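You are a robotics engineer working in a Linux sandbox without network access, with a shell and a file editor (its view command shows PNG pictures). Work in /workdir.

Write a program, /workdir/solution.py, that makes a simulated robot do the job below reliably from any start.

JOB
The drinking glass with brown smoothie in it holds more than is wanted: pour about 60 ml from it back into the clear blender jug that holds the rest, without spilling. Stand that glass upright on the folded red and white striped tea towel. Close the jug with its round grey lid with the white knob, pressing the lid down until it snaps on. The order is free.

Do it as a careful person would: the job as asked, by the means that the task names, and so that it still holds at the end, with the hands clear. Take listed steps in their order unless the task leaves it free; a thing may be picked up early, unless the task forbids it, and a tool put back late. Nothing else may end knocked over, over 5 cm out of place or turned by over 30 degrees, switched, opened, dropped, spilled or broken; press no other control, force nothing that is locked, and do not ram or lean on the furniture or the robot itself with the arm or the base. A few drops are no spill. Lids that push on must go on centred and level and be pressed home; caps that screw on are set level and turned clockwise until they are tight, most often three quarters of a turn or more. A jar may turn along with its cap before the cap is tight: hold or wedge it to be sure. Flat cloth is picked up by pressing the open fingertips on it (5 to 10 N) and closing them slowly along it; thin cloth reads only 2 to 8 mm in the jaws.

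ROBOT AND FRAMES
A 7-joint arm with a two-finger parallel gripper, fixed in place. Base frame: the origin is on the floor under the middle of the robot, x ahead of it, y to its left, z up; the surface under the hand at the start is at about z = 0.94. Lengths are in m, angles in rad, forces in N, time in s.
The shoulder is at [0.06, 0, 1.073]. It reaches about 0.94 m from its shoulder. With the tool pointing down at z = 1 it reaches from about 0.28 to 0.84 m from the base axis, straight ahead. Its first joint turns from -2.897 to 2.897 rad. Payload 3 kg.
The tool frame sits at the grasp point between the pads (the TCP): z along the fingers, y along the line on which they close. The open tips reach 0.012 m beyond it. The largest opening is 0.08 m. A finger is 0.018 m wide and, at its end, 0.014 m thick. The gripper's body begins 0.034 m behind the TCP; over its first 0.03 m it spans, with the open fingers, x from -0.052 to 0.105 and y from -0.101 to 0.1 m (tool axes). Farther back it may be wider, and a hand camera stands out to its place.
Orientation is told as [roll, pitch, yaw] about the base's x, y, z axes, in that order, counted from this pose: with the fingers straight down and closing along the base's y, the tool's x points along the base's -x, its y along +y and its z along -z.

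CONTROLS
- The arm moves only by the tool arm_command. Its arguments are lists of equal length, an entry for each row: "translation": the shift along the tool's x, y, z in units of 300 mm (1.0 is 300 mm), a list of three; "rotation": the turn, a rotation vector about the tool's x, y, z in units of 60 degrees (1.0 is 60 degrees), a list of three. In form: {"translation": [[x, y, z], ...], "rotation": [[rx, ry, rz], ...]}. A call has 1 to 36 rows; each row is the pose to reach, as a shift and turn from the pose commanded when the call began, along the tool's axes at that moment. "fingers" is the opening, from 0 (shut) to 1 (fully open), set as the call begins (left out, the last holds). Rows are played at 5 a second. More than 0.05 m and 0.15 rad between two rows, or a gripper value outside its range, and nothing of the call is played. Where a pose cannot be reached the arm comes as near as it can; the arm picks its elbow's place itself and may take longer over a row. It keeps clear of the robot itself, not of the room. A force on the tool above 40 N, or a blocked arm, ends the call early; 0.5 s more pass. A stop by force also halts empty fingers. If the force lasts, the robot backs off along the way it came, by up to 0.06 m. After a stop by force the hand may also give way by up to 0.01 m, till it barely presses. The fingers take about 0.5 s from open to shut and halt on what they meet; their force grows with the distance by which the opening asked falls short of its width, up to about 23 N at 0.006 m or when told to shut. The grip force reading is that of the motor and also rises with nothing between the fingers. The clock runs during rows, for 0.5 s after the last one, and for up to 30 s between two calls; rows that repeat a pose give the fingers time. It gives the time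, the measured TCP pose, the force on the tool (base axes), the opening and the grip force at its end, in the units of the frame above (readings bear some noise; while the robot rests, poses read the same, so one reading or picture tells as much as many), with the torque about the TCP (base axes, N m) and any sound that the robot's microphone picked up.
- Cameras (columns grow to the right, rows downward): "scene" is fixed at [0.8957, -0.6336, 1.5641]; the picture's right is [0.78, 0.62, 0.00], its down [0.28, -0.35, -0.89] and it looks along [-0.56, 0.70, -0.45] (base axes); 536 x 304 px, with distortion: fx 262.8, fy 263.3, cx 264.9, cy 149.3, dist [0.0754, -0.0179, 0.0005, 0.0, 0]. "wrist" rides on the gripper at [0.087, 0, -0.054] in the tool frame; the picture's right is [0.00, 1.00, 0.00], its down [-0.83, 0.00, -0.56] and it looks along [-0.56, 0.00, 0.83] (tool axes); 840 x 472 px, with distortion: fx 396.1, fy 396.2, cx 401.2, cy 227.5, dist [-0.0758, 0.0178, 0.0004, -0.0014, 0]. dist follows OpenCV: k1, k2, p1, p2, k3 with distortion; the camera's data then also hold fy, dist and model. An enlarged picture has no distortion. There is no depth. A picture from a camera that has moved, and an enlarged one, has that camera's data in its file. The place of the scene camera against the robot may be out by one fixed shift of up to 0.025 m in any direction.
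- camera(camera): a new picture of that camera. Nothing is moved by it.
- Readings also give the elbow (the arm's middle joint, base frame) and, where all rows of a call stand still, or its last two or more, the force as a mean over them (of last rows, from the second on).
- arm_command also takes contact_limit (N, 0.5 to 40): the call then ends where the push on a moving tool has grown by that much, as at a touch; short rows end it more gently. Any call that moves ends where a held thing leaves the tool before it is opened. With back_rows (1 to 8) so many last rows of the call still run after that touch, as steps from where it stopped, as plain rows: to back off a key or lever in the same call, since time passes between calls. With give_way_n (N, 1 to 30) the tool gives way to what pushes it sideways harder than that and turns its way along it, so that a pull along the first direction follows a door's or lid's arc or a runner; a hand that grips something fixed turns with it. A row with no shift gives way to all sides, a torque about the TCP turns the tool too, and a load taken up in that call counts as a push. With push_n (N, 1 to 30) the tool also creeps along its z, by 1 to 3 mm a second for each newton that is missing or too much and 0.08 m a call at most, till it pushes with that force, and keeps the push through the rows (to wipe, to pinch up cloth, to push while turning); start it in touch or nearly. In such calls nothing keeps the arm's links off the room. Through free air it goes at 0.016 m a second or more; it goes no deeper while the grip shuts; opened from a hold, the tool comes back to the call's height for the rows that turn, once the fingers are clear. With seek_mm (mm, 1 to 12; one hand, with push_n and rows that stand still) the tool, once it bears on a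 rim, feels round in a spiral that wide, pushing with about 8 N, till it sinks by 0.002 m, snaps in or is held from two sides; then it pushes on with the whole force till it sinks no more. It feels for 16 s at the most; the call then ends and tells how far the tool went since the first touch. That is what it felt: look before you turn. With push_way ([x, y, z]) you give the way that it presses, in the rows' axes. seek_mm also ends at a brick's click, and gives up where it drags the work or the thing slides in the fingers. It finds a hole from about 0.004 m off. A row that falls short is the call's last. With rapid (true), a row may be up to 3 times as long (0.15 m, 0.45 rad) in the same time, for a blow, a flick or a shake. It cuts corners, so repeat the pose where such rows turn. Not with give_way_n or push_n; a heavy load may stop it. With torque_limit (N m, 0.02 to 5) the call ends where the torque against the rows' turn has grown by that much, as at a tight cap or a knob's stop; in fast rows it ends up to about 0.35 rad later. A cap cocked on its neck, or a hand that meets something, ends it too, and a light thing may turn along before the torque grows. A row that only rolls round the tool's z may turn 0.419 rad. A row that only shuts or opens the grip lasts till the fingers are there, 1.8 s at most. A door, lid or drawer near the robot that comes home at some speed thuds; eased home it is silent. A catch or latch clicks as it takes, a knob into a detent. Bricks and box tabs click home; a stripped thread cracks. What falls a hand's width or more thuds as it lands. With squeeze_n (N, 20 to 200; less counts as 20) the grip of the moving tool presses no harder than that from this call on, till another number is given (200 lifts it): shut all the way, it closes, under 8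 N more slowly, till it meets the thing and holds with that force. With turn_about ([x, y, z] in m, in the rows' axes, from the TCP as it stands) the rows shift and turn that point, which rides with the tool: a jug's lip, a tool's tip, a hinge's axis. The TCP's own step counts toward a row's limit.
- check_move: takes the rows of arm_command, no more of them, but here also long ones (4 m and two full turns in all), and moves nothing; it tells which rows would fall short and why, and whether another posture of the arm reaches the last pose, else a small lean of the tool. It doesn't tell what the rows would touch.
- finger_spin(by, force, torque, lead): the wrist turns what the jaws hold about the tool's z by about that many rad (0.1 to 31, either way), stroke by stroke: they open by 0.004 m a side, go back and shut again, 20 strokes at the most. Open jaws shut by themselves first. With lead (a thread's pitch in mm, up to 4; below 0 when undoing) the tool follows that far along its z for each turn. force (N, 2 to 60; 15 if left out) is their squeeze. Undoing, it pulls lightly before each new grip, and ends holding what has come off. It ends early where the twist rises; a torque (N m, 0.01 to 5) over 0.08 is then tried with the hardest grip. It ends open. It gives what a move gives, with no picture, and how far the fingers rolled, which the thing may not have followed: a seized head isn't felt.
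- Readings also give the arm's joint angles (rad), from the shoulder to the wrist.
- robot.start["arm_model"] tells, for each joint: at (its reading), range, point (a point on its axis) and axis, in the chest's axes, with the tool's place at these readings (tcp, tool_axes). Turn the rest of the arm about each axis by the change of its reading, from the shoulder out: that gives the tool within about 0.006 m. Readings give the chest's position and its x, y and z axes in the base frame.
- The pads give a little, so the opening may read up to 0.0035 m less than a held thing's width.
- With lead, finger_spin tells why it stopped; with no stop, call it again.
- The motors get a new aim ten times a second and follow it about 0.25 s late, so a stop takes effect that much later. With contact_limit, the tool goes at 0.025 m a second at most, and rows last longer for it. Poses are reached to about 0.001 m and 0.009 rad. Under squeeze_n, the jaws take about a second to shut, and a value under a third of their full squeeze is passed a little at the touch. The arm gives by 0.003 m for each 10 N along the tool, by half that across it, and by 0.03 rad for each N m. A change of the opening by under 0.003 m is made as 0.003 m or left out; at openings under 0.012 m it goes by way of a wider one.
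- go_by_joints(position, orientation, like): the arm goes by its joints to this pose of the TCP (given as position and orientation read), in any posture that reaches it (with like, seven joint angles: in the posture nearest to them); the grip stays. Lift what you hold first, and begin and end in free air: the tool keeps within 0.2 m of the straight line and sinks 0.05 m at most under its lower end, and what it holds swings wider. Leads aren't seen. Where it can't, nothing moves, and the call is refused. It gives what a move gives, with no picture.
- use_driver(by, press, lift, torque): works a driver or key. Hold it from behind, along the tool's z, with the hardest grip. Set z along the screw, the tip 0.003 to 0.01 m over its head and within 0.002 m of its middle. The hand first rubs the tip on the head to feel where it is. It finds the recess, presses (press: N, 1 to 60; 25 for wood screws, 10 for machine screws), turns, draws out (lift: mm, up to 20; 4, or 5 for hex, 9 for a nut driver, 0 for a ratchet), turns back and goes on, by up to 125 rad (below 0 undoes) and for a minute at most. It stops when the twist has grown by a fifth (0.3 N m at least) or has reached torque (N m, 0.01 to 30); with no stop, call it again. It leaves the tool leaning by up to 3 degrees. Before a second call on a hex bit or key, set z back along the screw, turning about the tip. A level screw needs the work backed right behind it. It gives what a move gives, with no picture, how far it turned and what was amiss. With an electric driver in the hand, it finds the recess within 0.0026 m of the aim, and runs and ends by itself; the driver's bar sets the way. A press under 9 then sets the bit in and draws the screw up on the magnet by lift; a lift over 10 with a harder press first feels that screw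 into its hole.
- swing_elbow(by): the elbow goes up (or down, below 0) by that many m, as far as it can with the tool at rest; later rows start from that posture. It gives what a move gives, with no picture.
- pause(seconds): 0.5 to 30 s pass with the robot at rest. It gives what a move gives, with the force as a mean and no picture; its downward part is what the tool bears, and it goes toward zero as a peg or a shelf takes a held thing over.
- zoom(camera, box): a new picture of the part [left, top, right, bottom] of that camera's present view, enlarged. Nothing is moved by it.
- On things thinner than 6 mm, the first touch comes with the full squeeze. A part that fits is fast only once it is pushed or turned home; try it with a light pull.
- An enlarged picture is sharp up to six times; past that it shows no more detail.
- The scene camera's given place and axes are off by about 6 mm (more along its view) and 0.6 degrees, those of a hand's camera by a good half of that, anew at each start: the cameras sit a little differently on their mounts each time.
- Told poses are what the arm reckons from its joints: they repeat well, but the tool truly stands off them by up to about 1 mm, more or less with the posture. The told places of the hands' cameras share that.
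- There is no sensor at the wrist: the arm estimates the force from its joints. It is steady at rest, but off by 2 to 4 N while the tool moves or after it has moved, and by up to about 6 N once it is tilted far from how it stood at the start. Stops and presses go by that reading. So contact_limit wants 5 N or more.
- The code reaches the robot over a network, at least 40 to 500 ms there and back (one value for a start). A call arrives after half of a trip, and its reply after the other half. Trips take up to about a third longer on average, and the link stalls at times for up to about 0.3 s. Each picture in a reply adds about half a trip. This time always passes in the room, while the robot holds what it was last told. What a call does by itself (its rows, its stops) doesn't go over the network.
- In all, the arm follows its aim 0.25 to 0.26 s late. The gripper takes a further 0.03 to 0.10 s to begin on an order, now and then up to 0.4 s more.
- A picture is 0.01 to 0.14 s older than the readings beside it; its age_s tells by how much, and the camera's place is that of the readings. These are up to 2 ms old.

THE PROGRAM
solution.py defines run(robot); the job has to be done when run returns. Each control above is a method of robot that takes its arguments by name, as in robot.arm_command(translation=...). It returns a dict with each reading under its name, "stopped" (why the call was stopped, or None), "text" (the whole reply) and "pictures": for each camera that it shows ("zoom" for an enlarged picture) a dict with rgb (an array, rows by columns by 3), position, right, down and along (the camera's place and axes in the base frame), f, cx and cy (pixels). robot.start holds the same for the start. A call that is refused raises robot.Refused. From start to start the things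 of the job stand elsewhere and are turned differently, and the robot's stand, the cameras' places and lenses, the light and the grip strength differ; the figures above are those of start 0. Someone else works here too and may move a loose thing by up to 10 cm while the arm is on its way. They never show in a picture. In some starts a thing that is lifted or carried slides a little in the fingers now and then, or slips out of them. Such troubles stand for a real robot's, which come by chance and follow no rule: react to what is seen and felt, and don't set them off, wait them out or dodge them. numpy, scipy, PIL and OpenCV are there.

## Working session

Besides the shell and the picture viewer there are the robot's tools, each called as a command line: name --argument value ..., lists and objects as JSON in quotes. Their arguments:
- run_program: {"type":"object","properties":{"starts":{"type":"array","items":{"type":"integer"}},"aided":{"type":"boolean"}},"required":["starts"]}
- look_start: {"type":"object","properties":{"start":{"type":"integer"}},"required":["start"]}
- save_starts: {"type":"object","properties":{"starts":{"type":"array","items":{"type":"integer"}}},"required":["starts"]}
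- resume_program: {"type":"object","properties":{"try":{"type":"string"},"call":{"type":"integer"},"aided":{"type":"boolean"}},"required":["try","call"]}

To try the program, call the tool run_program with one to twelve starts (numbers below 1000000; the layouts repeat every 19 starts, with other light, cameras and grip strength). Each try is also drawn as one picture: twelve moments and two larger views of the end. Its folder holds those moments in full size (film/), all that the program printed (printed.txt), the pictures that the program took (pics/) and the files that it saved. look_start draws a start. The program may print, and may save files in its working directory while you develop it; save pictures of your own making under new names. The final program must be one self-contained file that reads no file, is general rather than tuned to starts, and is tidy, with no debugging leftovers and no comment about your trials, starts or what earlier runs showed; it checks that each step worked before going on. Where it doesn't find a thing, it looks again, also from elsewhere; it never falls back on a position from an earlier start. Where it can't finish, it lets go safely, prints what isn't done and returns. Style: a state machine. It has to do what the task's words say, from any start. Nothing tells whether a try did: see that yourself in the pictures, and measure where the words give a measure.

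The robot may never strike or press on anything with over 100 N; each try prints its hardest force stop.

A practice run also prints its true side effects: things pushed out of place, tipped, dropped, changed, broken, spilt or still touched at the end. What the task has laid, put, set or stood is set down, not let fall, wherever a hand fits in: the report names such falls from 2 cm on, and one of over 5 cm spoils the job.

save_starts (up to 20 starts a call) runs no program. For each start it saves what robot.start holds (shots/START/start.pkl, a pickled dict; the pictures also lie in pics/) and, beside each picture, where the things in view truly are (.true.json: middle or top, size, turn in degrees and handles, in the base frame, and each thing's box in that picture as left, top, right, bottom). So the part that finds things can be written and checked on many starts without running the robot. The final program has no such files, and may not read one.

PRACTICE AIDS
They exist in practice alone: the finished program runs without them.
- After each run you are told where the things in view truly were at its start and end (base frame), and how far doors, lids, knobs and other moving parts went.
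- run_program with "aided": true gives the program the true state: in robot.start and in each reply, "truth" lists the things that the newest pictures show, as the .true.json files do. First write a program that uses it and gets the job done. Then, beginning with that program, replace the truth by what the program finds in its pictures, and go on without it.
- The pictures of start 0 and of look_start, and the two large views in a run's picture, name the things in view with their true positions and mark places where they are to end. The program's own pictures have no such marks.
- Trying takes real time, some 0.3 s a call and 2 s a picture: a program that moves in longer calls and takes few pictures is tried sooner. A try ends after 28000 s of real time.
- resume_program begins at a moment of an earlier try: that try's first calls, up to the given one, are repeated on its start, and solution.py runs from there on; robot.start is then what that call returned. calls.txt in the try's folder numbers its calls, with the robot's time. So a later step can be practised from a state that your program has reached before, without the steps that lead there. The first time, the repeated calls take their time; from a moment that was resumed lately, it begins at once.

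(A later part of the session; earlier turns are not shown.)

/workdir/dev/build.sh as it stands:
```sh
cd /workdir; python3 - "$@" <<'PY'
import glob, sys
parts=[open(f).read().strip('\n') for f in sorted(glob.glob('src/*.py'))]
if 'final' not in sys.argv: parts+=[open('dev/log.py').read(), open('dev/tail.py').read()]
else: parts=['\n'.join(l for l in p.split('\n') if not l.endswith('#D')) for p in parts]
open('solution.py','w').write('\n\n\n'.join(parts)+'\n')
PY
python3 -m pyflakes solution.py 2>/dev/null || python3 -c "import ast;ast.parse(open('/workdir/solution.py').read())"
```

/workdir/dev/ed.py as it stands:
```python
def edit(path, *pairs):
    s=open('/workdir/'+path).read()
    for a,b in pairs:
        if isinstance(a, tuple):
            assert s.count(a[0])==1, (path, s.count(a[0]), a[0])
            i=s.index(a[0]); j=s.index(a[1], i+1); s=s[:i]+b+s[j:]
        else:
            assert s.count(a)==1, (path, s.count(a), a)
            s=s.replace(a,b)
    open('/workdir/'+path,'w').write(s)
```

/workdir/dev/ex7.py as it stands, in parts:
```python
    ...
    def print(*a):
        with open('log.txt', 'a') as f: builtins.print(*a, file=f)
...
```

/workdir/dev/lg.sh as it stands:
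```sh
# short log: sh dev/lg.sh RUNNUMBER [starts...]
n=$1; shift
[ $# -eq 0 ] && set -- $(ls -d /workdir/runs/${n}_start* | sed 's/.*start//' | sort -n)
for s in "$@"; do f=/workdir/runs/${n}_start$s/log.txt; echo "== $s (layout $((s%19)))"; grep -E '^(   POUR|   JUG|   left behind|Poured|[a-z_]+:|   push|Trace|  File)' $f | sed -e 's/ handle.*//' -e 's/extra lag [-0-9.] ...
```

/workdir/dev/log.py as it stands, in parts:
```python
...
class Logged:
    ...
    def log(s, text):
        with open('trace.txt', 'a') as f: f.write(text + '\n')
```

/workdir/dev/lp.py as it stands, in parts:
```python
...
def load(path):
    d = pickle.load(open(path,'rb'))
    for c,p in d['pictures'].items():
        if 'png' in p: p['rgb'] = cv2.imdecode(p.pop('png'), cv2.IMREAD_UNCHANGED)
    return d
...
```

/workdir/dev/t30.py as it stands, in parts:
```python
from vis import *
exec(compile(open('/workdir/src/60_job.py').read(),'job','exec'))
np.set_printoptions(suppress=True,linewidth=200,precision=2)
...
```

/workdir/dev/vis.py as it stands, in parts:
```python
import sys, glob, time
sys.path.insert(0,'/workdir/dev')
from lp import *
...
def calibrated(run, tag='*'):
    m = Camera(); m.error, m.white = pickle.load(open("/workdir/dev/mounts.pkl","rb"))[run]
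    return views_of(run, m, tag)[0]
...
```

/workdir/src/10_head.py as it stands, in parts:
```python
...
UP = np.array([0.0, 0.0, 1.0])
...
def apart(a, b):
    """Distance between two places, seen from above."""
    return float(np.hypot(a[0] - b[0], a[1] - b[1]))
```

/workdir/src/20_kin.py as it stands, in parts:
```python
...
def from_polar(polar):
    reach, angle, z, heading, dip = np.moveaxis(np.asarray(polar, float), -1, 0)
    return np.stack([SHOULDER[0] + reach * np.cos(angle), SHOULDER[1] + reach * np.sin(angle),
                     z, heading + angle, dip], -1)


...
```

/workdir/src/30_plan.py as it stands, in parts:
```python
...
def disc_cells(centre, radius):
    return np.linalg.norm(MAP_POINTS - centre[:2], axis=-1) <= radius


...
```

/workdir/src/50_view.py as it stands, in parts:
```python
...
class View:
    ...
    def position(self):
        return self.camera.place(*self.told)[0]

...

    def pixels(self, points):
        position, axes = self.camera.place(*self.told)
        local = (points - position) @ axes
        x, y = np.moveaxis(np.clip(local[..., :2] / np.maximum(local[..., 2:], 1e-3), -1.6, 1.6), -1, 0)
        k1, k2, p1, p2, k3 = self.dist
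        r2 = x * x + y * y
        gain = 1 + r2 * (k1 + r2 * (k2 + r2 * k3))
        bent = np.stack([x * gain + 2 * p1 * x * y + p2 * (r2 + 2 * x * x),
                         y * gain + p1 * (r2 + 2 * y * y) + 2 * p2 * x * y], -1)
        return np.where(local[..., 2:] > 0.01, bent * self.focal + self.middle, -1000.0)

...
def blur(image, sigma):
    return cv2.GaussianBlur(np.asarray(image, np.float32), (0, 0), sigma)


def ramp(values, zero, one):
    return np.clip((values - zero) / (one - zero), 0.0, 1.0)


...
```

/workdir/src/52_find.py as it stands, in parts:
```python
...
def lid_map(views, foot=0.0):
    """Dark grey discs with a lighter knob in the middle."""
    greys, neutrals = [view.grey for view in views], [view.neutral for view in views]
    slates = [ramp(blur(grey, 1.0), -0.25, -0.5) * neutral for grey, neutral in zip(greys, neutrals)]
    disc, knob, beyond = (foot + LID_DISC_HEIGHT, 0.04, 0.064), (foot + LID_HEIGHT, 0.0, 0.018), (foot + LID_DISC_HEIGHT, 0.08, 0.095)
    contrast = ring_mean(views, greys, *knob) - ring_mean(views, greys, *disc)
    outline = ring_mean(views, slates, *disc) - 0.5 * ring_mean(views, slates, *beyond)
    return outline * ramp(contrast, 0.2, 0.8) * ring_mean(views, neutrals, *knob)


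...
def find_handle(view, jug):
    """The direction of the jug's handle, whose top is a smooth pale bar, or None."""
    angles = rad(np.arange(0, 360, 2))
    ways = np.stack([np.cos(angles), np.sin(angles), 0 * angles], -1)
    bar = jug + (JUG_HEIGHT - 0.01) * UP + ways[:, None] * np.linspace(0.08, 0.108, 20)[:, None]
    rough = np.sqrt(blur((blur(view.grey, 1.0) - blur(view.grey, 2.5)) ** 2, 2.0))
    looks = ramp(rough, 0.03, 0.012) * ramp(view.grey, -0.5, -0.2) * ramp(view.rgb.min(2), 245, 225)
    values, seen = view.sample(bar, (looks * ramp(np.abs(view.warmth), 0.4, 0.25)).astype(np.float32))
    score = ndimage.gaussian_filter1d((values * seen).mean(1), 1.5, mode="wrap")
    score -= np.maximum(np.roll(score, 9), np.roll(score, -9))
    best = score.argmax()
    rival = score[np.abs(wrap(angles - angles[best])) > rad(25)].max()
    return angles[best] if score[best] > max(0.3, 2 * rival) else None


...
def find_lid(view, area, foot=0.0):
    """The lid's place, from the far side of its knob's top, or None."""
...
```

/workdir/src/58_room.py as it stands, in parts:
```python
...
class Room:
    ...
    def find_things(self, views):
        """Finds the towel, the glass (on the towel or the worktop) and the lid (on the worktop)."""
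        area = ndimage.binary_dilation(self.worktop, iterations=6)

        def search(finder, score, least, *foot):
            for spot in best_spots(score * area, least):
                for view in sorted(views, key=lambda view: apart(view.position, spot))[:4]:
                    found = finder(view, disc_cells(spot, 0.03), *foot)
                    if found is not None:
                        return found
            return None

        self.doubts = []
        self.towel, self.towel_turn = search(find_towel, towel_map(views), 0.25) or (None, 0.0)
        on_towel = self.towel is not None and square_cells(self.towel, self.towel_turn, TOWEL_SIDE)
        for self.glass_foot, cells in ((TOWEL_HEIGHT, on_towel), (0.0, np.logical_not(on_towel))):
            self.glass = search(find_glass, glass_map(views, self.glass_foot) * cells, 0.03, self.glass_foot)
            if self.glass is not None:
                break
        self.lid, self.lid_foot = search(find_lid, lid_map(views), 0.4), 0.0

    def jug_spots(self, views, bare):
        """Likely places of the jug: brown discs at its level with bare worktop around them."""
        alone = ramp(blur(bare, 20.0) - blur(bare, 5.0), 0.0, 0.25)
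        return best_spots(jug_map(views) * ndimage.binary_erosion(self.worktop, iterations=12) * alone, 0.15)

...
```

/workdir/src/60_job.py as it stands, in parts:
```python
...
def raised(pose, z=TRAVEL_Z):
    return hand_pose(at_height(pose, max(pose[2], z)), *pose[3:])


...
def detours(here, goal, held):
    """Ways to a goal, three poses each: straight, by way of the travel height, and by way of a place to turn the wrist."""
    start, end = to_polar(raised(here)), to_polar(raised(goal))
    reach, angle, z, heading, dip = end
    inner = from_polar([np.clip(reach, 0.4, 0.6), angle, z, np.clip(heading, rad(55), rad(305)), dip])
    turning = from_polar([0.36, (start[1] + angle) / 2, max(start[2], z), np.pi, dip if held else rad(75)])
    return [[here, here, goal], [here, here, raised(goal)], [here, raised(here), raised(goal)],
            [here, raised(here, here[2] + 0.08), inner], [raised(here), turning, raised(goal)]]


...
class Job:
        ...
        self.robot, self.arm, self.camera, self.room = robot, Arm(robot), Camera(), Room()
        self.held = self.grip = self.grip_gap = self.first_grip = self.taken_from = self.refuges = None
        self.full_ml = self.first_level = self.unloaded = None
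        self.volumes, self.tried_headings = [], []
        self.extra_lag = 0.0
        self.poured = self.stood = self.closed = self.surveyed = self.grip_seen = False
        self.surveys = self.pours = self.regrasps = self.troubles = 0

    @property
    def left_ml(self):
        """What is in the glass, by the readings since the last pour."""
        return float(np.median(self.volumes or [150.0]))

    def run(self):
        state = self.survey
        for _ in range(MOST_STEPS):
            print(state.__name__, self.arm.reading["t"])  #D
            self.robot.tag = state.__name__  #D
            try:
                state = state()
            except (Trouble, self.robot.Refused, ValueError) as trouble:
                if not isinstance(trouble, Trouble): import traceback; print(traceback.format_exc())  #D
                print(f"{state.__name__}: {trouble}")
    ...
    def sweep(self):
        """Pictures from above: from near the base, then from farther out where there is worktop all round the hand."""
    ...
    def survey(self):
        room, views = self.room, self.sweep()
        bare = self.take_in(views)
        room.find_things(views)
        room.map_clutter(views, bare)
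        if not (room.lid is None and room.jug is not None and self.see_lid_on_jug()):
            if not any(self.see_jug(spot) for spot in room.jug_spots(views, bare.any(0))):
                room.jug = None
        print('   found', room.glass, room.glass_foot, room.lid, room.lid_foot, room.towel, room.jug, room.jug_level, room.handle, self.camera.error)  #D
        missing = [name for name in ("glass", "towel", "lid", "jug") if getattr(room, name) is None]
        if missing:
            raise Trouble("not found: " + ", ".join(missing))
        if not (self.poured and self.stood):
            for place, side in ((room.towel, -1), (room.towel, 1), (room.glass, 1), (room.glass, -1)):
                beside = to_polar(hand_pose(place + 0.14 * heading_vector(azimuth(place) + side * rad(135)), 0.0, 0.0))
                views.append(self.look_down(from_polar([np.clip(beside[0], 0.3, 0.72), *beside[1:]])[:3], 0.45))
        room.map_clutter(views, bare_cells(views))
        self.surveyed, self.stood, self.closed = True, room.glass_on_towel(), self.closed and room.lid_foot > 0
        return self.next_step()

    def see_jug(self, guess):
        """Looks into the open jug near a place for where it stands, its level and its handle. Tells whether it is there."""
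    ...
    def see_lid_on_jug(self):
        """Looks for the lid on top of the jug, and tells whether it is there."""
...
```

View /workdir/pics/a.png

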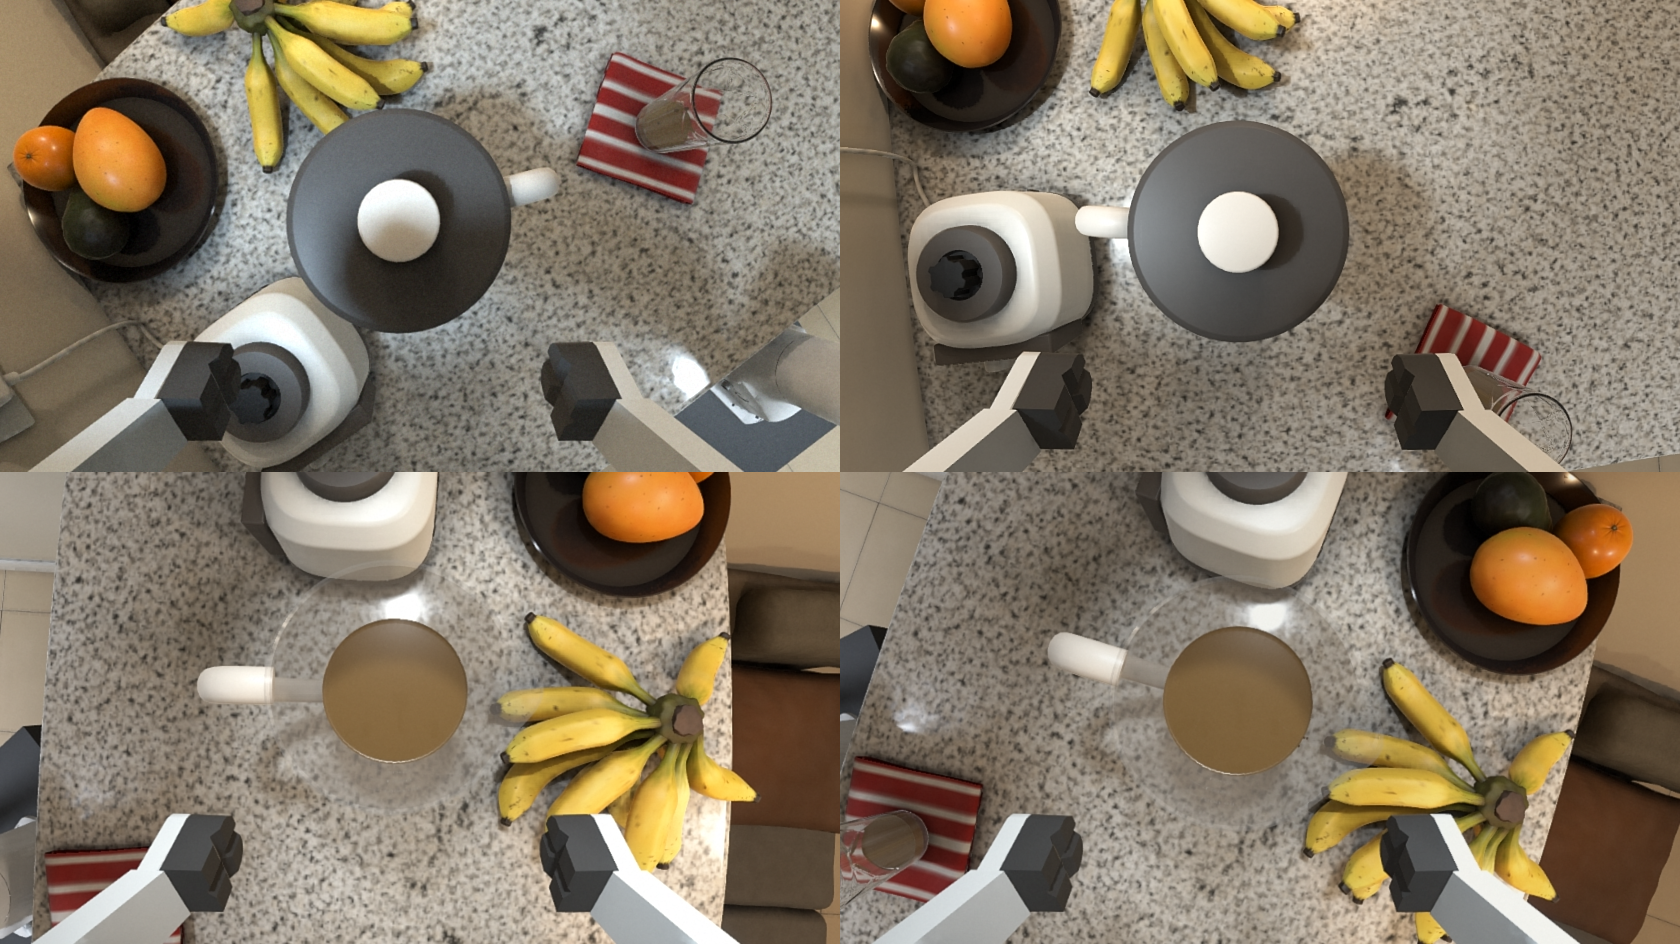

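```bash
cd /workdir && cat > /tmp/e2.py <<'E'
import sys; sys.path.insert(0,'/workdir/dev')
from ed import edit
edit('src/50_view.py',
('''    def pixels(self, points):''','''    @property
    def smooth(self):
        """From 0 to 1: how free of speckle each pixel's surroundings are."""
        grey = self.grey
        return ramp(np.sqrt(blur((blur(grey, 1.0) - blur(grey, 2.5)) ** 2, 2.0)), 0.03, 0.012)

    def pixels(self, points):'''))
edit('src/52_find.py',
('''    rough = np.sqrt(blur((blur(view.grey, 1.0) - blur(view.grey, 2.5)) ** 2, 2.0))
    looks = ramp(rough, 0.03, 0.012) * ramp(''','''    looks = view.smooth * ramp('''),
('''    """Dark grey discs with a lighter knob in the middle."""''','''    """Dark or smooth grey discs with a lighter knob in the middle."""'''),
('''    slates = [ramp(blur(grey, 1.0), -0.25, -0.5) * neutral for grey, neutral in zip(greys, neutrals)]
''','''    slates = [neutral * np.maximum(ramp(blur(grey, 1.0), -0.25, -0.5), view.smooth * ramp(grey, 0.3, 0.1))
              for view, grey, neutral in zip(views, greys, neutrals)]
'''))
edit('src/60_job.py',
('''    turning = from_polar([0.36,''','''    drawn_in = from_polar([min(start[0], 0.58), *start[1:]])
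    turning = from_polar([0.36,'''),
('''[raised(here), turning, raised(goal)]]''','''[raised(here), turning, raised(goal)],
            [drawn_in, turning, raised(goal)]]'''),
('''        if not (room.lid is None and room.jug is not None and self.see_lid_on_jug()):
            if not any(self.see_jug(spot) for spot in room.jug_spots(views, bare.any(0))):
                room.jug = None
''','''        jug_seen = (room.lid is None and room.jug is not None and self.see_lid_on_jug()
                    or any(self.see_jug(spot) for spot in room.jug_spots(views, bare.any(0))))
'''),
('''for name in ("glass", "towel", "lid", "jug") if getattr(room, name) is None]''','''for name in ("glass", "towel", "lid") if getattr(room, name) is None] + ([] if jug_seen else ["jug"])'''))
E
python3 /tmp/e2.py; cat dev/cal.py; cat > dev/t35.py <<'E'
# lid map scores in unaided or aided runs, by the log's positions
from vis import *
import re
for run in sys.argv[1:]:
    vs=calibrated(run); log=open(f'/workdir/runs/{run}/log.txt').read()
    line=next(l for l in log.split('\n') if l.startswith('   found')); a=[np.array(x.split(),float) for x in re.findall(r'\[([^\]]*)\]',line)]
    lid,jug=a[1],a[3]
    sv=[]
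    for v in vs:
        if v.tag=='survey':
            if v.position[2]<1.41: break
            sv.append(v)
    m=blur(lid_map(sv),1.0); s='%s sweep(%d) %.2f/%.2f |'%(run,len(sv),m[disc_cells(lid,0.012)].max(),m[~disc_cells(lid,0.05)].max())
    n=0
    for v in vs:
        if v.tag in('take_lid','inspect') and v.gap>0.07:
            c,foot=(jug,0.235) if v.tag=='inspect' else (lid,0.0); u=v.pixels(c+(foot+0.03)*UP)
            if not (250<u[0]<600 and 80<u[1]<400): continue
            m=blur(lid_map([v],foot),1.0); f=find_lid(v,disc_cells(c,0.14),foot)
            s+=' %s %.2f/%.2f %s'%('J' if foot else 'T',m[disc_cells(c,0.012)].max(),m[~disc_cells(c,0.05)].max(),'NONE' if f is None else '%.1f'%(apart(f,c)*1000)); n+=1
            if n>2: break
    print(s,flush=True)
E
cd dev; python3 cal.py 025_start46 025_start47 025_start53 025_start41 018_start55 018_start56 018_start57 >/dev/null; python3 t35.py 025_start46 025_start47 025_start53 025_start41 018_start55 018_start56 018_start57 $(python3 -c "
import pickle; print(' '.join(k for k in pickle.load(open('mounts.pkl','rb')) if '012'<=k[:3]<='017'))")
```

```text
from vis import *
import os
M = pickle.load(open('/workdir/dev/mounts.pkl','rb')) if os.path.exists('/workdir/dev/mounts.pkl') else {}
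for run in (sys.argv[1:] or RUNS):
    vs, m = views_of(run); vs=[v for v in vs if v.tag in ('survey',)][:7]
    for n in range(2): calibrate(vs, m)
    M[run]=(m.error, m.white)
pickle.dump(M, open('/workdir/dev/mounts.pkl','wb'))
025_start46 sweep(12) 0.82/0.47 | T 0.83/0.51 0.3 T 0.66/0.66 1.1 J 0.75/0.57 1.2
025_start47 sweep(10) 0.86/0.40 | T 0.81/0.42 0.4 T 0.65/0.53 0.4 J 0.61/0.66 1.4
025_start53 sweep(12) 0.82/0.35 | T 0.86/0.43 0.8 T 0.66/0.20 1.3 J 0.79/0.27 0.5
025_start41 sweep(12) 0.82/0.32 | T 0.84/0.43 0.5 T 0.66/0.53 0.7 J 0.80/0.16 1.1
018_start55 sweep(10) 0.83/0.51 | T 0.82/0.31 0.4 T 0.61/0.26 0.1 J 0.74/0.20 0.6
018_start56 sweep(10) 0.80/0.46 | T 0.82/0.43 0.7 T 0.64/0.32 0.8 J 0.73/0.35 1.0
018_start57 sweep(10) 0.84/0.37 | T 0.85/0.43 0.9 T 0.66/0.27 1.5 J 0.78/0.46 0.6
012_start39 sweep(7) 0.81/0.43 | T 0.79/0.39 0.3 T 0.57/0.22 0.9
012_start40 sweep(7) 0.82/0.39 |
012_start41 sweep(7) 0.85/0.56 | T 0.84/0.44 0.6 T 0.66/0.52 0.7
012_start42 sweep(7) 0.82/0.47 |
013_start43 sweep(7) 0.81/0.43 |
013_start44 sweep(7) 0.84/0.39 |
014_start44 sweep(7) 0.84/0.39 | T 0.83/0.45 0.6 T 0.64/0.34 1.0
014_start43 sweep(7) 0.81/0.43 | T 0.80/0.40 0.9 T 0.56/0.34 0.8
014_start40 sweep(7) 0.83/0.37 |
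014_start38 sweep(7) 0.84/0.34 |
015_start40 sweep(7) 0.83/0.40 | T 0.84/0.36 0.7 T 0.65/0.26 0.8 J 0.78/0.25 0.8
015_start38 sweep(7) 0.84/0.35 | T 0.84/0.35 0.5 T 0.68/0.38 0.6 J 0.80/0.30 0.3
015_start45 sweep(7) 0.82/0.38 | T 0.80/0.44 0.9 T 0.65/0.29 1.5 J 0.74/0.49 0.4
015_start46 sweep(7) 0.81/0.32 |
016_start47 sweep(7) 0.86/0.33 |
016_start48 sweep(7) 0.83/0.53 | T 0.85/0.37 0.6 T 0.60/0.19 1.0 J 0.71/0.32 7.2
016_start50 sweep(7) 0.83/0.43 | T 0.79/0.46 0.3 T 0.57/0.31 0.7 J 0.79/0.21 0.5
016_start51 sweep(7) 0.80/0.36 | T 0.79/0.38 1.5 T 0.53/0.36 1.9 J 0.80/0.28 6.3
017_start47 sweep(7) 0.86/0.33 | T 0.84/0.43 0.7 T 0.65/0.32 1.0 T 0.86/0.24 0.4
017_start49 sweep(7) 0.83/0.36 | T 0.76/0.37 1.1 T 0.56/0.29 1.7 J 0.69/0.31 0.5
017_start52 sweep(7) 0.81/0.41 | T 0.83/0.44 0.9 T 0.58/0.37 1.1 J 0.80/0.29 0.7
017_start53 sweep(7) 0.82/0.34 | T 0.83/0.47 0.9 T 0.64/0.54 0.9
017_start54 sweep(7) 0.81/0.44 | T 0.83/0.38 1.3 T 0.60/0.26 1.9 J 0.71/0.47 3.2
```

```bash
cd /workdir && python3 - <<'E'
import sys; sys.path.insert(0,'/workdir/dev')
from ed import edit
edit('src/58_room.py',("search(find_lid, lid_map(views), 0.4)","search(find_lid, lid_map(views), 0.55)"))
E
sh dev/build.sh
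```

```text
(no output)
```

run_program --starts '[58,59,60,61,62,63,64,65,66,67]'

```text
start 58: the program ran to its end; ended at 262 s after 131 calls; force stops 0; side effects: none; picture: runs/026_start58/film.png
truly, at the start (base frame, m): patterned glass middle [0.761, -0.256, 0.997], turned 23.0 degrees; blender jug middle [0.369, 0.252, 1.063], turned 75.0 degrees; folded tea towel middle [0.403, -0.044, 0.948], turned 78.0 degrees
truly, at the end (base frame, m): patterned glass middle [0.404, -0.04, 1.013], turned 93.0 degrees; blender jug middle [0.369, 0.252, 1.063], turned 75.0 degrees; folded tea towel middle [0.404, -0.043, 0.948], turned 78.0 degrees; blender lid middle [0.375, 0.274, 1.199], turned 43.0 degrees
truly, parts that move: kitchen light dimmer knob turns from 0 (shut) to 270 (open) degrees: 270 at the start, 270 to 270 on the way, 270 at the end; drive coupling turns from 0 (shut) to 360 (open) degrees: 0 at the start, 0 to 0 on the way, 0 at the end; blender speed dial turns from 0 (shut) to 135 (open) degrees: 0 at the start, 0 to 0 on the way, 0 at the end; pulse button slides from 0 (shut) to 4 (open) mm: -0 at the start, -0 to -0 on the way, -0 at the end

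start 59: the program ran to its end; ended at 276 s after 126 calls; force stops 0; side effects: none; picture: runs/026_start59/film.png
truly, at the start (base frame, m): patterned glass middle [0.887, -0.204, 0.997], turned 75.0 degrees; blender jug middle [0.486, 0.262, 1.063], turned -11.0 degrees; folded tea towel middle [0.573, -0.045, 0.948], turned 5.0 degrees
truly, at the end (base frame, m): patterned glass middle [0.576, -0.045, 1.013], turned 115.0 degrees; blender jug middle [0.486, 0.262, 1.063], turned -11.0 degrees; folded tea towel middle [0.573, -0.045, 0.948], turned 5.0 degrees; blender lid middle [0.509, 0.258, 1.2], turned 27.0 degrees; spinach leaf middle [0.568, -0.374, 0.959], turned 21.0 degrees
truly, parts that move: drive coupling turns from 0 (shut) to 360 (open) degrees: 0 at the start, 0 to 0 on the way, 0 at the end; blender speed dial turns from 0 (shut) to 135 (open) degrees: 0 at the start, 0 to 0 on the way, 0 at the end; pulse button slides from 0 (shut) to 4 (open) mm: -0 at the start, -0 to -0 on the way, -0 at the end

start 60: the program ran to its end; ended at 277 s after 146 calls; force stops 0; side effects: none; picture: runs/026_start60/film.png
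truly, at the start (base frame, m): patterned glass middle [0.863, -0.095, 0.997], turned -165.0 degrees; blender jug middle [0.625, 0.287, 1.063], turned -92.0 degrees; folded tea towel middle [0.677, -0.016, 0.948], turned -80.0 degrees
truly, at the end (base frame, m): patterned glass middle [0.679, -0.016, 1.013], turned -126.0 degrees; blender jug middle [0.625, 0.287, 1.063], turned -92.0 degrees; folded tea towel middle [0.677, -0.016, 0.948], turned -80.0 degrees; blender lid middle [0.624, 0.264, 1.199], turned 35.0 degrees
truly, parts that move: drive coupling turns from 0 (shut) to 360 (open) degrees: 0 at the start, 0 to 0 on the way, 0 at the end; blender speed dial turns from 0 (shut) to 135 (open) degrees: 0 at the start, 0 to 0 on the way, 0 at the end; pulse button slides from 0 (shut) to 4 (open) mm: -0 at the start, -0 to -0 on the way, -0 at the end

start 61: the program ran to its end; ended at 249 s after 125 calls; force stops 0; side effects: none; picture: runs/026_start61/film.png
truly, at the start (base frame, m): patterned glass middle [0.643, -0.038, 0.997], turned 58.0 degrees; blender jug middle [0.435, 0.225, 1.063], turned 133.0 degrees; folded tea towel middle [0.294, -0.213, 0.948], turned -113.0 degrees
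truly, at the end (base frame, m): patterned glass middle [0.294, -0.213, 1.013], turned 98.0 degrees; blender jug middle [0.435, 0.225, 1.063], turned 133.0 degrees; folded tea towel middle [0.294, -0.213, 0.948], turned -113.0 degrees
truly, parts that move: kitchen light dimmer knob turns from 0 (shut) to 270 (open) degrees: 270 at the start, 270 to 270 on the way, 270 at the end; drive coupling turns from 0 (shut) to 360 (open) degrees: 0 at the start, 0 to 0 on the way, 0 at the end; blender speed dial turns from 0 (shut) to 135 (open) degrees: 0 at the start, 0 to 0 on the way, 0 at the end; pulse button slides from 0 (shut) to 4 (open) mm: -0 at the start, -0 to -0 on the way, -0 at the end

start 62: the program ran to its end; ended at 261 s after 126 calls; force stops 0; side effects: none; picture: runs/026_start62/film.png
truly, at the start (base frame, m): patterned glass middle [0.592, -0.1, 0.997], turned 174.0 degrees; blender jug middle [0.399, 0.342, 1.063], turned 70.0 degrees; folded tea towel middle [0.383, -0.203, 0.948], turned -167.0 degrees
truly, at the end (base frame, m): patterned glass middle [0.384, -0.202, 1.013], turned 162.0 degrees; blender jug middle [0.399, 0.342, 1.063], turned 70.0 degrees; folded tea towel middle [0.383, -0.203, 0.948], turned -167.0 degrees; spinach leaf middle [0.493, -0.413, 0.96], turned -101.0 degrees; spinach leaf middle [0.568, -0.374, 0.959], turned 21.0 degrees; spinach leaf middle [0.567, -0.441, 0.959], turned 38.0 degrees; wooden board middle [0.535, -0.472, 0.948], turned -90.0 degrees
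truly, parts that move: drive coupling turns from 0 (shut) to 360 (open) degrees: 0 at the start, 0 to 0 on the way, 0 at the end; blender speed dial turns from 0 (shut) to 135 (open) degrees: 0 at the start, 0 to 0 on the way, 0 at the end; pulse button slides from 0 (shut) to 4 (open) mm: -0 at the start, -0 to -0 on the way, -0 at the end

start 63: the program ran to its end; ended at 299 s after 146 calls; force stops 0; side effects: none; picture: runs/026_start63/film.png
truly, at the start (base frame, m): patterned glass middle [0.612, 0.06, 0.997], turned -68.0 degrees; blender jug middle [0.537, 0.285, 1.063], turned 48.0 degrees; folded tea towel middle [0.365, -0.084, 0.948], turned 164.0 degrees
truly, at the end (base frame, m): patterned glass middle [0.364, -0.081, 1.013], turned -35.0 degrees; blender jug middle [0.537, 0.285, 1.063], turned 48.0 degrees; folded tea towel middle [0.365, -0.084, 0.948], turned 164.0 degrees
truly, parts that move: drive coupling turns from 0 (shut) to 360 (open) degrees: 0 at the start, 0 to 0 on the way, 0 at the end; blender speed dial turns from 0 (shut) to 135 (open) degrees: 0 at the start, 0 to 0 on the way, 0 at the end; pulse button slides from 0 (shut) to 4 (open) mm: -0 at the start, -0 to -0 on the way, -0 at the end

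start 64: the program ran to its end; ended at 335 s after 142 calls; force stops 0; side effects: none; picture: runs/026_start64/film.png
truly, at the start (base frame, m): patterned glass middle [0.884, 0.13, 0.997], turned -57.0 degrees; blender jug middle [0.513, 0.361, 1.063], turned -31.0 degrees; folded tea towel middle [0.411, 0.001, 0.948], turned 159.0 degrees
truly, at the end (base frame, m): patterned glass middle [0.41, 0.002, 1.013], turned -25.0 degrees; blender jug middle [0.519, 0.342, 1.063], turned -31.0 degrees; folded tea towel middle [0.411, 0.001, 0.948], turned 159.0 degrees; blender lid middle [0.538, 0.33, 1.199], turned 30.0 degrees
truly, parts that move: drive coupling turns from 0 (shut) to 360 (open) degrees: 0 at the start, 0 to 0 on the way, 0 at the end; blender speed dial turns from 0 (shut) to 135 (open) degrees: 0 at the start, 0 to 0 on the way, 0 at the end; pulse button slides from 0 (shut) to 4 (open) mm: -0 at the start, -0 to -0 on the way, -0 at the end

start 65: the program ran to its end; ended at 310 s after 130 calls; force stops 0; side effects: none; picture: runs/026_start65/film.png
truly, at the start (base frame, m): patterned glass middle [0.721, -0.183, 0.997], turned -101.0 degrees; blender jug middle [0.596, 0.351, 1.063], turned 69.0 degrees; folded tea towel middle [0.515, 0.042, 0.948], turned 126.0 degrees
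truly, at the end (base frame, m): patterned glass middle [0.513, 0.04, 1.013], turned 75.0 degrees; blender jug middle [0.596, 0.351, 1.063], turned 69.0 degrees; folded tea towel middle [0.515, 0.043, 0.948], turned 126.0 degrees; blender lid middle [0.604, 0.373, 1.199], turned 72.0 degrees; banana middle [0.804, 0.288, 1.026], turned -90.0 degrees
truly, parts that move: drive coupling turns from 0 (shut) to 360 (open) degrees: 0 at the start, 0 to 0 on the way, 0 at the end; blender speed dial turns from 0 (shut) to 135 (open) degrees: 0 at the start, 0 to 0 on the way, 0 at the end; pulse button slides from 0 (shut) to 4 (open) mm: -0 at the start, -0 to -0 on the way, -0 at the end

start 66: the program ran to its end; ended at 249 s after 122 calls; force stops 0; side effects: none; picture: runs/026_start66/film.png
truly, at the start (base frame, m): patterned glass middle [0.421, -0.564, 0.997], turned 20.0 degrees; blender jug middle [0.675, -0.154, 1.063], turned -42.0 degrees; folded tea towel middle [0.272, -0.148, 0.948], turned 53.0 degrees
truly, at the end (base frame, m): patterned glass middle [0.274, -0.151, 1.013], turned 133.0 degrees; blender jug middle [0.675, -0.154, 1.063], turned -42.0 degrees; folded tea towel middle [0.272, -0.148, 0.948], turned 53.0 degrees; blender lid middle [0.692, -0.169, 1.199], turned 6.0 degrees
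truly, parts that move: kitchen light dimmer knob turns from 0 (shut) to 270 (open) degrees: 270 at the start, 270 to 270 on the way, 270 at the end; second light switch rocker turns from -7 (shut) to 7 (open) degrees: 7 at the start, 7 to 7 on the way, 7 at the end; light switch rocker turns from -7 (shut) to 7 (open) degrees: 7 at the start, 7 to 7 on the way, 7 at the end; drive coupling turns from 0 (shut) to 360 (open) degrees: 0 at the start, 0 to 0 on the way, 0 at the end; blender speed dial turns from 0 (shut) to 135 (open) degrees: 0 at the start, 0 to 0 on the way, 0 at the end; pulse button slides from 0 (shut) to 4 (open) mm: -0 at the start, -0 to -0 on the way, -0 at the end

start 67: the program ran to its end; ended at 249 s after 124 calls; force stops 0; side effects: none; picture: runs/026_start67/film.png
truly, at the start (base frame, m): patterned glass middle [0.817, 0.04, 0.997], turned -153.0 degrees; blender jug middle [0.547, 0.137, 1.063], turned 99.0 degrees; folded tea towel middle [0.436, -0.234, 0.948], turned -78.0 degrees
truly, at the end (base frame, m): patterned glass middle [0.433, -0.233, 1.013], turned 157.0 degrees; blender jug middle [0.547, 0.135, 1.063], turned 99.0 degrees; folded tea towel middle [0.436, -0.234, 0.948], turned -78.0 degrees; spinach leaf middle [0.543, -0.463, 0.96], turned -101.0 degrees; spinach leaf middle [0.618, -0.424, 0.959], turned 21.0 degrees; spinach leaf middle [0.617, -0.491, 0.959], turned 38.0 degrees
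truly, parts that move: kitchen light dimmer knob turns from 0 (shut) to 270 (open) degrees: 270 at the start, 270 to 270 on the way, 270 at the end; drive coupling turns from 0 (shut) to 360 (open) degrees: 0 at the start, 0 to 0 on the way, 0 at the end; pulse button slides from 0 (shut) to 4 (open) mm: -0 at the start, -0 to -0 on the way, -0 at the end; blender speed dial turns from 0 (shut) to 135 (open) degrees: 0 at the start, 0 to 0 on the way, 0 at the end
```

```bash
cd /workdir && sh dev/lg.sh 026
```

```text
== 58 (layout 1)
POUR from 85.3 aim 26.7 reached 79.31 expected 27.1 left 27.1 poured 58.1|JUG SAYS 59.7|push [-1.31 -1.86 13.6 ] |push [-1.15 -2.5  21.06] snap|left behind [-0.4  0.7 18. ] 0.76|Poured about 58 ml. The job is done.|
START END 
== 59 (layout 2)
POUR from 98.9 aim 40.2 reached 76.4 expected 39.3 left 41.5 poured 57.2|JUG SAYS 56.1|push [ 0.01  0.09 14.16] snap|left behind [ 0.1 -0.4 18.9] 0.77|Poured about 57 ml. The job is done.|
START END 
== 60 (layout 3)
POUR from 93.8 aim 35.3 reached 77.33 expected 35.1 left 37.0 poured 56.8|JUG SAYS 59.6|push [-0.12 -2.34 13.99] |push [ 0.16 -2.47 21.01] snap|left behind [-2.1 -0.1 19.8] 0.82|Poured about 57 ml. The job is done.|
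survey take_glass take_glass carry_glass check_amount pour check_amount END 
== 61 (layout 4)
POUR from 87.3 aim 28.5 reached 78.54 expected 30.4 left 31.1 poured 55.8|JUG SAYS 56.7|push [-0.8   0.06 13.72] snap|left behind [-0.7  1.5 18.3] 0.68|Poured about 56 ml. The job is done.|
START END 
== 62 (layout 5)
POUR from 97.4 aim 38.9 reached 77.5 expected 33.7 left 35.1 poured 62.3|JUG SAYS 64.0|push [ 0.33 -0.14 13.4 ] snap|left behind [ 1.2  3.9 19. ] 0.77|Poured about 62 ml. The job is done.|
START END 
== 63 (layout 6)
POUR from 95.3 aim 36.8 reached 77.43 expected 34.3 left 35.3 poured 60.0|JUG SAYS 60.8|push [-0.76  1.2  13.71] |push [-2.52  0.82 20.94] snap|left behind [ 1.1  1.8 20. ] 0.72|Poured about 60 ml. The job is done.|
survey take_glass take_glass carry_glass check_amount pour check_amount END 
== 64 (layout 7)
POUR from 87.0 aim 28.4 reached 79.4 expected 26.4 left 26.7 poured 60.2|JUG SAYS 60.9|push [-0.27  4.76 13.26] snap|left behind [ -0.2 -19.6  19.8] 0.73|push [-0.49 -6.46 18.61] snappopsnap|left behind [  0.2 -15.6  20.5] 0.8|push [-0.26 -7.08 18.67] snappopsnappopsnap|left behind [ -0.7 -10.6  20.8] 0.77|Poured about 60 ml. The job is done.|
START END 
== 65 (layout 8)
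POUR from 103.9 aim 45.4 reached 75.62 expected 43.4 left 43.7 poured 60.2|JUG SAYS 59.3|push [ 0.87 -0.6  13.35] |push [-1.21 -0.84 21.16] snap|left behind [ 0.7  1.4 18.7] 0.76|Poured about 60 ml. The job is done.|
START END 
== 66 (layout 9)
POUR from 86.1 aim 27.4 reached 79.53 expected 25.9 left 26.6 poured 59.3|JUG SAYS 66.1|push [ 1.87  0.26 13.99] |push [ 2.97  0.44 21.18] snap|left behind [ 0.1  1.2 17.4] 0.78|Poured about 59 ml. The job is done.|
START END 
== 67 (layout 10)
POUR from 94.5 aim 35.7 reached 77.75 expected 32.9 left 35.1 poured 59.1|JUG SAYS 59.6|push [-0.02  2.52 13.44] snap|left behind [-3.1 -2.6 20.8] 0.79|Poured about 59 ml. The job is done.|
START END 
```

```bash
cd /workdir; ls; wc -l src/*.py; cat src/10_head.py src/40_arm.py
```

```text
dev
pics
runs
shots
solution.py
src
src_v1
start0
   75 src/10_head.py
  145 src/20_kin.py
   72 src/30_plan.py
  137 src/40_arm.py
  219 src/50_view.py
  222 src/52_find.py
  218 src/54_held.py
  107 src/58_room.py
  636 src/60_job.py
 1831 total
"""Pour about 60 ml of smoothie from the glass back into the blender jug, stand
the glass on the striped tea towel and press the lid onto the jug.

The job runs as a state machine (class Job). Everything is found with the hand's
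camera, whose mounting is calibrated on the speckled worktop. The glass is held
from the side and tipped forward; the camera looks into it and reads the level.

A hand pose is [x, y, z, heading, dip]: the fingers point along the heading and
dip below the horizontal, close sideways, and the camera is on top.
"""
import itertools

import cv2
import numpy as np
from scipy import ndimage
from scipy.optimize import brentq, least_squares
from scipy.spatial.transform import Rotation

rad = np.radians
UP = np.array([0.0, 0.0, 1.0])

WANTED_ML = 60.0
WORKTOP_Z = 0.94

# The things of the job (m); heights count from their feet.
GLASS_HEIGHT = 0.114
GLASS_FOOT_RADIUS = 0.0315
GLASS_RIM_RADIUS = 0.0418
BEAD_RING = 0.0405  # the middle line of the round bead that forms the rim
BEAD_RADIUS = 0.0013
GLASS_DEPTH = 0.1036  # from that line to the floor
BORE_AT_RIM = 0.0392
BORE_TAPER = 0.0903
JUG_HEIGHT = 0.245
JUG_RADIUS = 0.066
JUG_SPOUT_REACH = 0.080
JUG_HANDLE_REACH = 0.125
JUG_USUAL_LEVEL = 0.14
JUG_LIQUID_RADIUS = 0.056  # at that level
JUG_TAPER = 0.07
LID_RADIUS = 0.069
LID_EDGE_HEIGHT = 0.0175
LID_DISC_HEIGHT = 0.023
LID_HEIGHT = 0.049
LID_PLUG = 0.010
KNOB_RADIUS = 0.0215
TOWEL_SIDE = 0.16
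TOWEL_HEIGHT = 0.017


class Trouble(Exception):
    """A step did not work out."""


def heading_vector(angle):
    return np.array([np.cos(angle), np.sin(angle), 0.0])


def unit(vectors):
    return vectors / np.linalg.norm(vectors, axis=-1, keepdims=True)


def wrap(angle):
    return (angle + np.pi) % (2 * np.pi) - np.pi


def at_height(point, z):
    return np.array([point[0], point[1], z])


def apart(a, b):
    """Distance between two places, seen from above."""
    return float(np.hypot(a[0] - b[0], a[1] - b[1]))


# ---------------------------------------------------------------- moving

BRISK = (0.042, 0.125)
CAREFUL = (0.028, 0.08)
SLOW = (0.01, 0.04)
MOST_ROWS = 36
SQUEEZE = 20


class Arm:
    """Turns hand poses into rows, and keeps track of the pose last commanded."""

    def __init__(self, robot):
        self.robot = robot
        self.heading = np.pi
        self.sounds = ""
        self.note(robot.start, 1.0)

    def note(self, reply, trust):
        """Takes a reading, and draws the commanded pose toward it by the share trust."""
        self.reading = reply
        self.position = np.array(reply["position"], float)
        self.axes = Rotation.from_euler("xyz", reply["orientation"]).as_matrix() @ TOOL_DOWN
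        self.joints = np.array(reply["joint angles"], float)
        self.gap = reply["finger_gap"]
        self.sounds += str(reply.get("heard") or "")
        if trust >= 1.0:
            self.aim, self.aim_axes = self.position, self.axes
        else:
            turn = Rotation.from_matrix(self.aim_axes.T @ self.axes).as_rotvec()
            self.aim = self.aim + trust * (self.position - self.aim)
            self.aim_axes = self.aim_axes @ Rotation.from_rotvec(0.5 * trust * turn).as_matrix()
        self.heading += wrap(np.arctan2(self.aim_axes[0, 1], -self.aim_axes[1, 1]) - self.heading)

    @property
    def pose(self):
        return hand_pose(self.aim, self.heading, np.arctan2(-self.aim_axes[2, 2], self.aim_axes[2, 0]))

    @property
    def force(self):
        return np.array(self.reading.get("mean force", self.reading["force"]), float)

    def rows(self, poses):
        poses = np.asarray(poses)
        turns = Rotation.from_matrix(self.aim_axes.T @ tool_axes(poses[:, 3], poses[:, 4])).as_rotvec()
        for before, turn in zip(turns, turns[1:]):
            whole = 2 * np.pi * turn / max(np.linalg.norm(turn), 1e-9)
            turn[:] = min((turn, turn - whole), key=lambda option: np.linalg.norm(option - before))
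        return {"translation": ((poses[:, :3] - self.aim) @ self.aim_axes / 0.3).tolist(),
                "rotation": (turns / rad(60)).tolist()}

    def play(self, poses, trust=0.6, **options):
        """One call. Tells whether it ran to its end."""
        reply = self.robot.arm_command(**self.rows(poses), **options)
        self.aim, self.heading = poses[-1][:3], poses[-1][3]
        self.aim_axes = tool_axes(*poses[-1][3:])
        whole = not reply["stopped"] and "out of reach" not in reply["text"]
        self.note(reply, trust if whole else 1.0)
        return whole

    def paced(self, keys, pace):
        """The way through the key poses as calls whose rows start and stop gently."""
        keys = [self.pose, *keys]
        shares = np.linspace(0, 1, 41)
        way = np.vstack([between(a, b, shares) for a, b in zip(keys, keys[1:])])
        covered = np.r_[0, np.cumsum(effort(way[:-1], way[1:], *pace) + 1e-9)]
        calls = int(np.ceil(covered[-1] / min(MOST_ROWS - 4, 0.9 * np.pi / pace[1])))
        length = covered[-1] / calls
        speeds = np.r_[0.35, 0.7, np.ones(max(int(np.ceil(length - 2.1)), 0)), 0.7, 0.35]
        marks = np.cumsum(speeds) / speeds.sum()
        return [np.column_stack([np.interp((call + marks) * length, covered, column) for column in way.T])
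                for call in range(calls)]

    def move(self, *keys, pace=BRISK, **options):
        """Goes through the key poses and comes to rest, or raises Trouble."""
        for poses in self.paced(keys, pace):
            if not self.play(np.vstack([poses, poses[-1]]), **options):
                raise Trouble(f"a move ended early ({self.reading['stopped'] or 'out of reach'})")

    def settle(self, pose):
        """Takes out what is left between the measured pose and the one wanted."""
        for _ in range(2):
            if np.linalg.norm(self.position - pose[:3]) < 0.0008:
                break
            self.aim = self.position
            self.play([pose] * 2)

    def touch(self, pose, limit):
        """Creeps toward a pose. Tells whether it met something on the way."""
        steps = int(np.ceil(effort(self.pose, pose, 0.001, 0.02)))
        steps = int(np.clip(steps, 1, MOST_ROWS))
        return not self.play(between(self.pose, pose, np.arange(1, steps + 1) / steps), contact_limit=limit)

    def stay(self, seconds, trust=0.0, **options):
        rows = [[0.0, 0.0, 0.0]] * max(int(round(seconds * 5)), 1)
        self.note(self.robot.arm_command(translation=rows, rotation=rows, **options), trust)

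    def grip(self):
        self.stay(1.6, fingers=0.0, squeeze_n=SQUEEZE)

    def raise_elbow(self):
        try:
            self.note(self.robot.swing_elbow(by=0.3), 0.6)
        except self.robot.Refused:
            pass

    def unwind(self, pose, joints):
        """Goes to a pose in free air, in the posture nearest to these joint angles."""
        angles = Rotation.from_matrix(tool_axes(*pose[3:]) @ TOOL_DOWN.T).as_euler("xyz")
        try:
            self.note(self.robot.go_by_joints(position=pose[:3].tolist(), orientation=angles.tolist(), like=joints), 1.0)
            self.heading = pose[3] + wrap(self.heading - pose[3])
        except self.robot.Refused:
            self.raise_elbow()
            self.move(pose)

    def can_follow(self, keys):
        """The robot's own word on whether all of a route is in reach."""
        keys = [self.pose, *keys]
        parts = MOST_ROWS // (len(keys) - 1)
        shares = np.arange(1, parts + 1) / parts
        way = np.vstack([between(a, b, shares) for a, b in zip(keys, keys[1:])])
        try:
            return "every row is in reach" in self.robot.check_move(**self.rows(way))["text"]
        except self.robot.Refused:
            return True

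    def choose(self, routes, obstacles, extra=0.0, **options):
        """The index of the best route (each a list of key poses) that can be followed, and its cost."""
        routes = np.array([[self.pose, *route] for route in routes])
        costs = route_costs(self.joints, routes, obstacles, **options) + extra
        for index in np.argsort(costs)[:8]:
            if costs[index] < OUT_OF_REACH and self.can_follow(routes[index, 1:]):
                return int(index), float(costs[index])
        return None, np.inf
```

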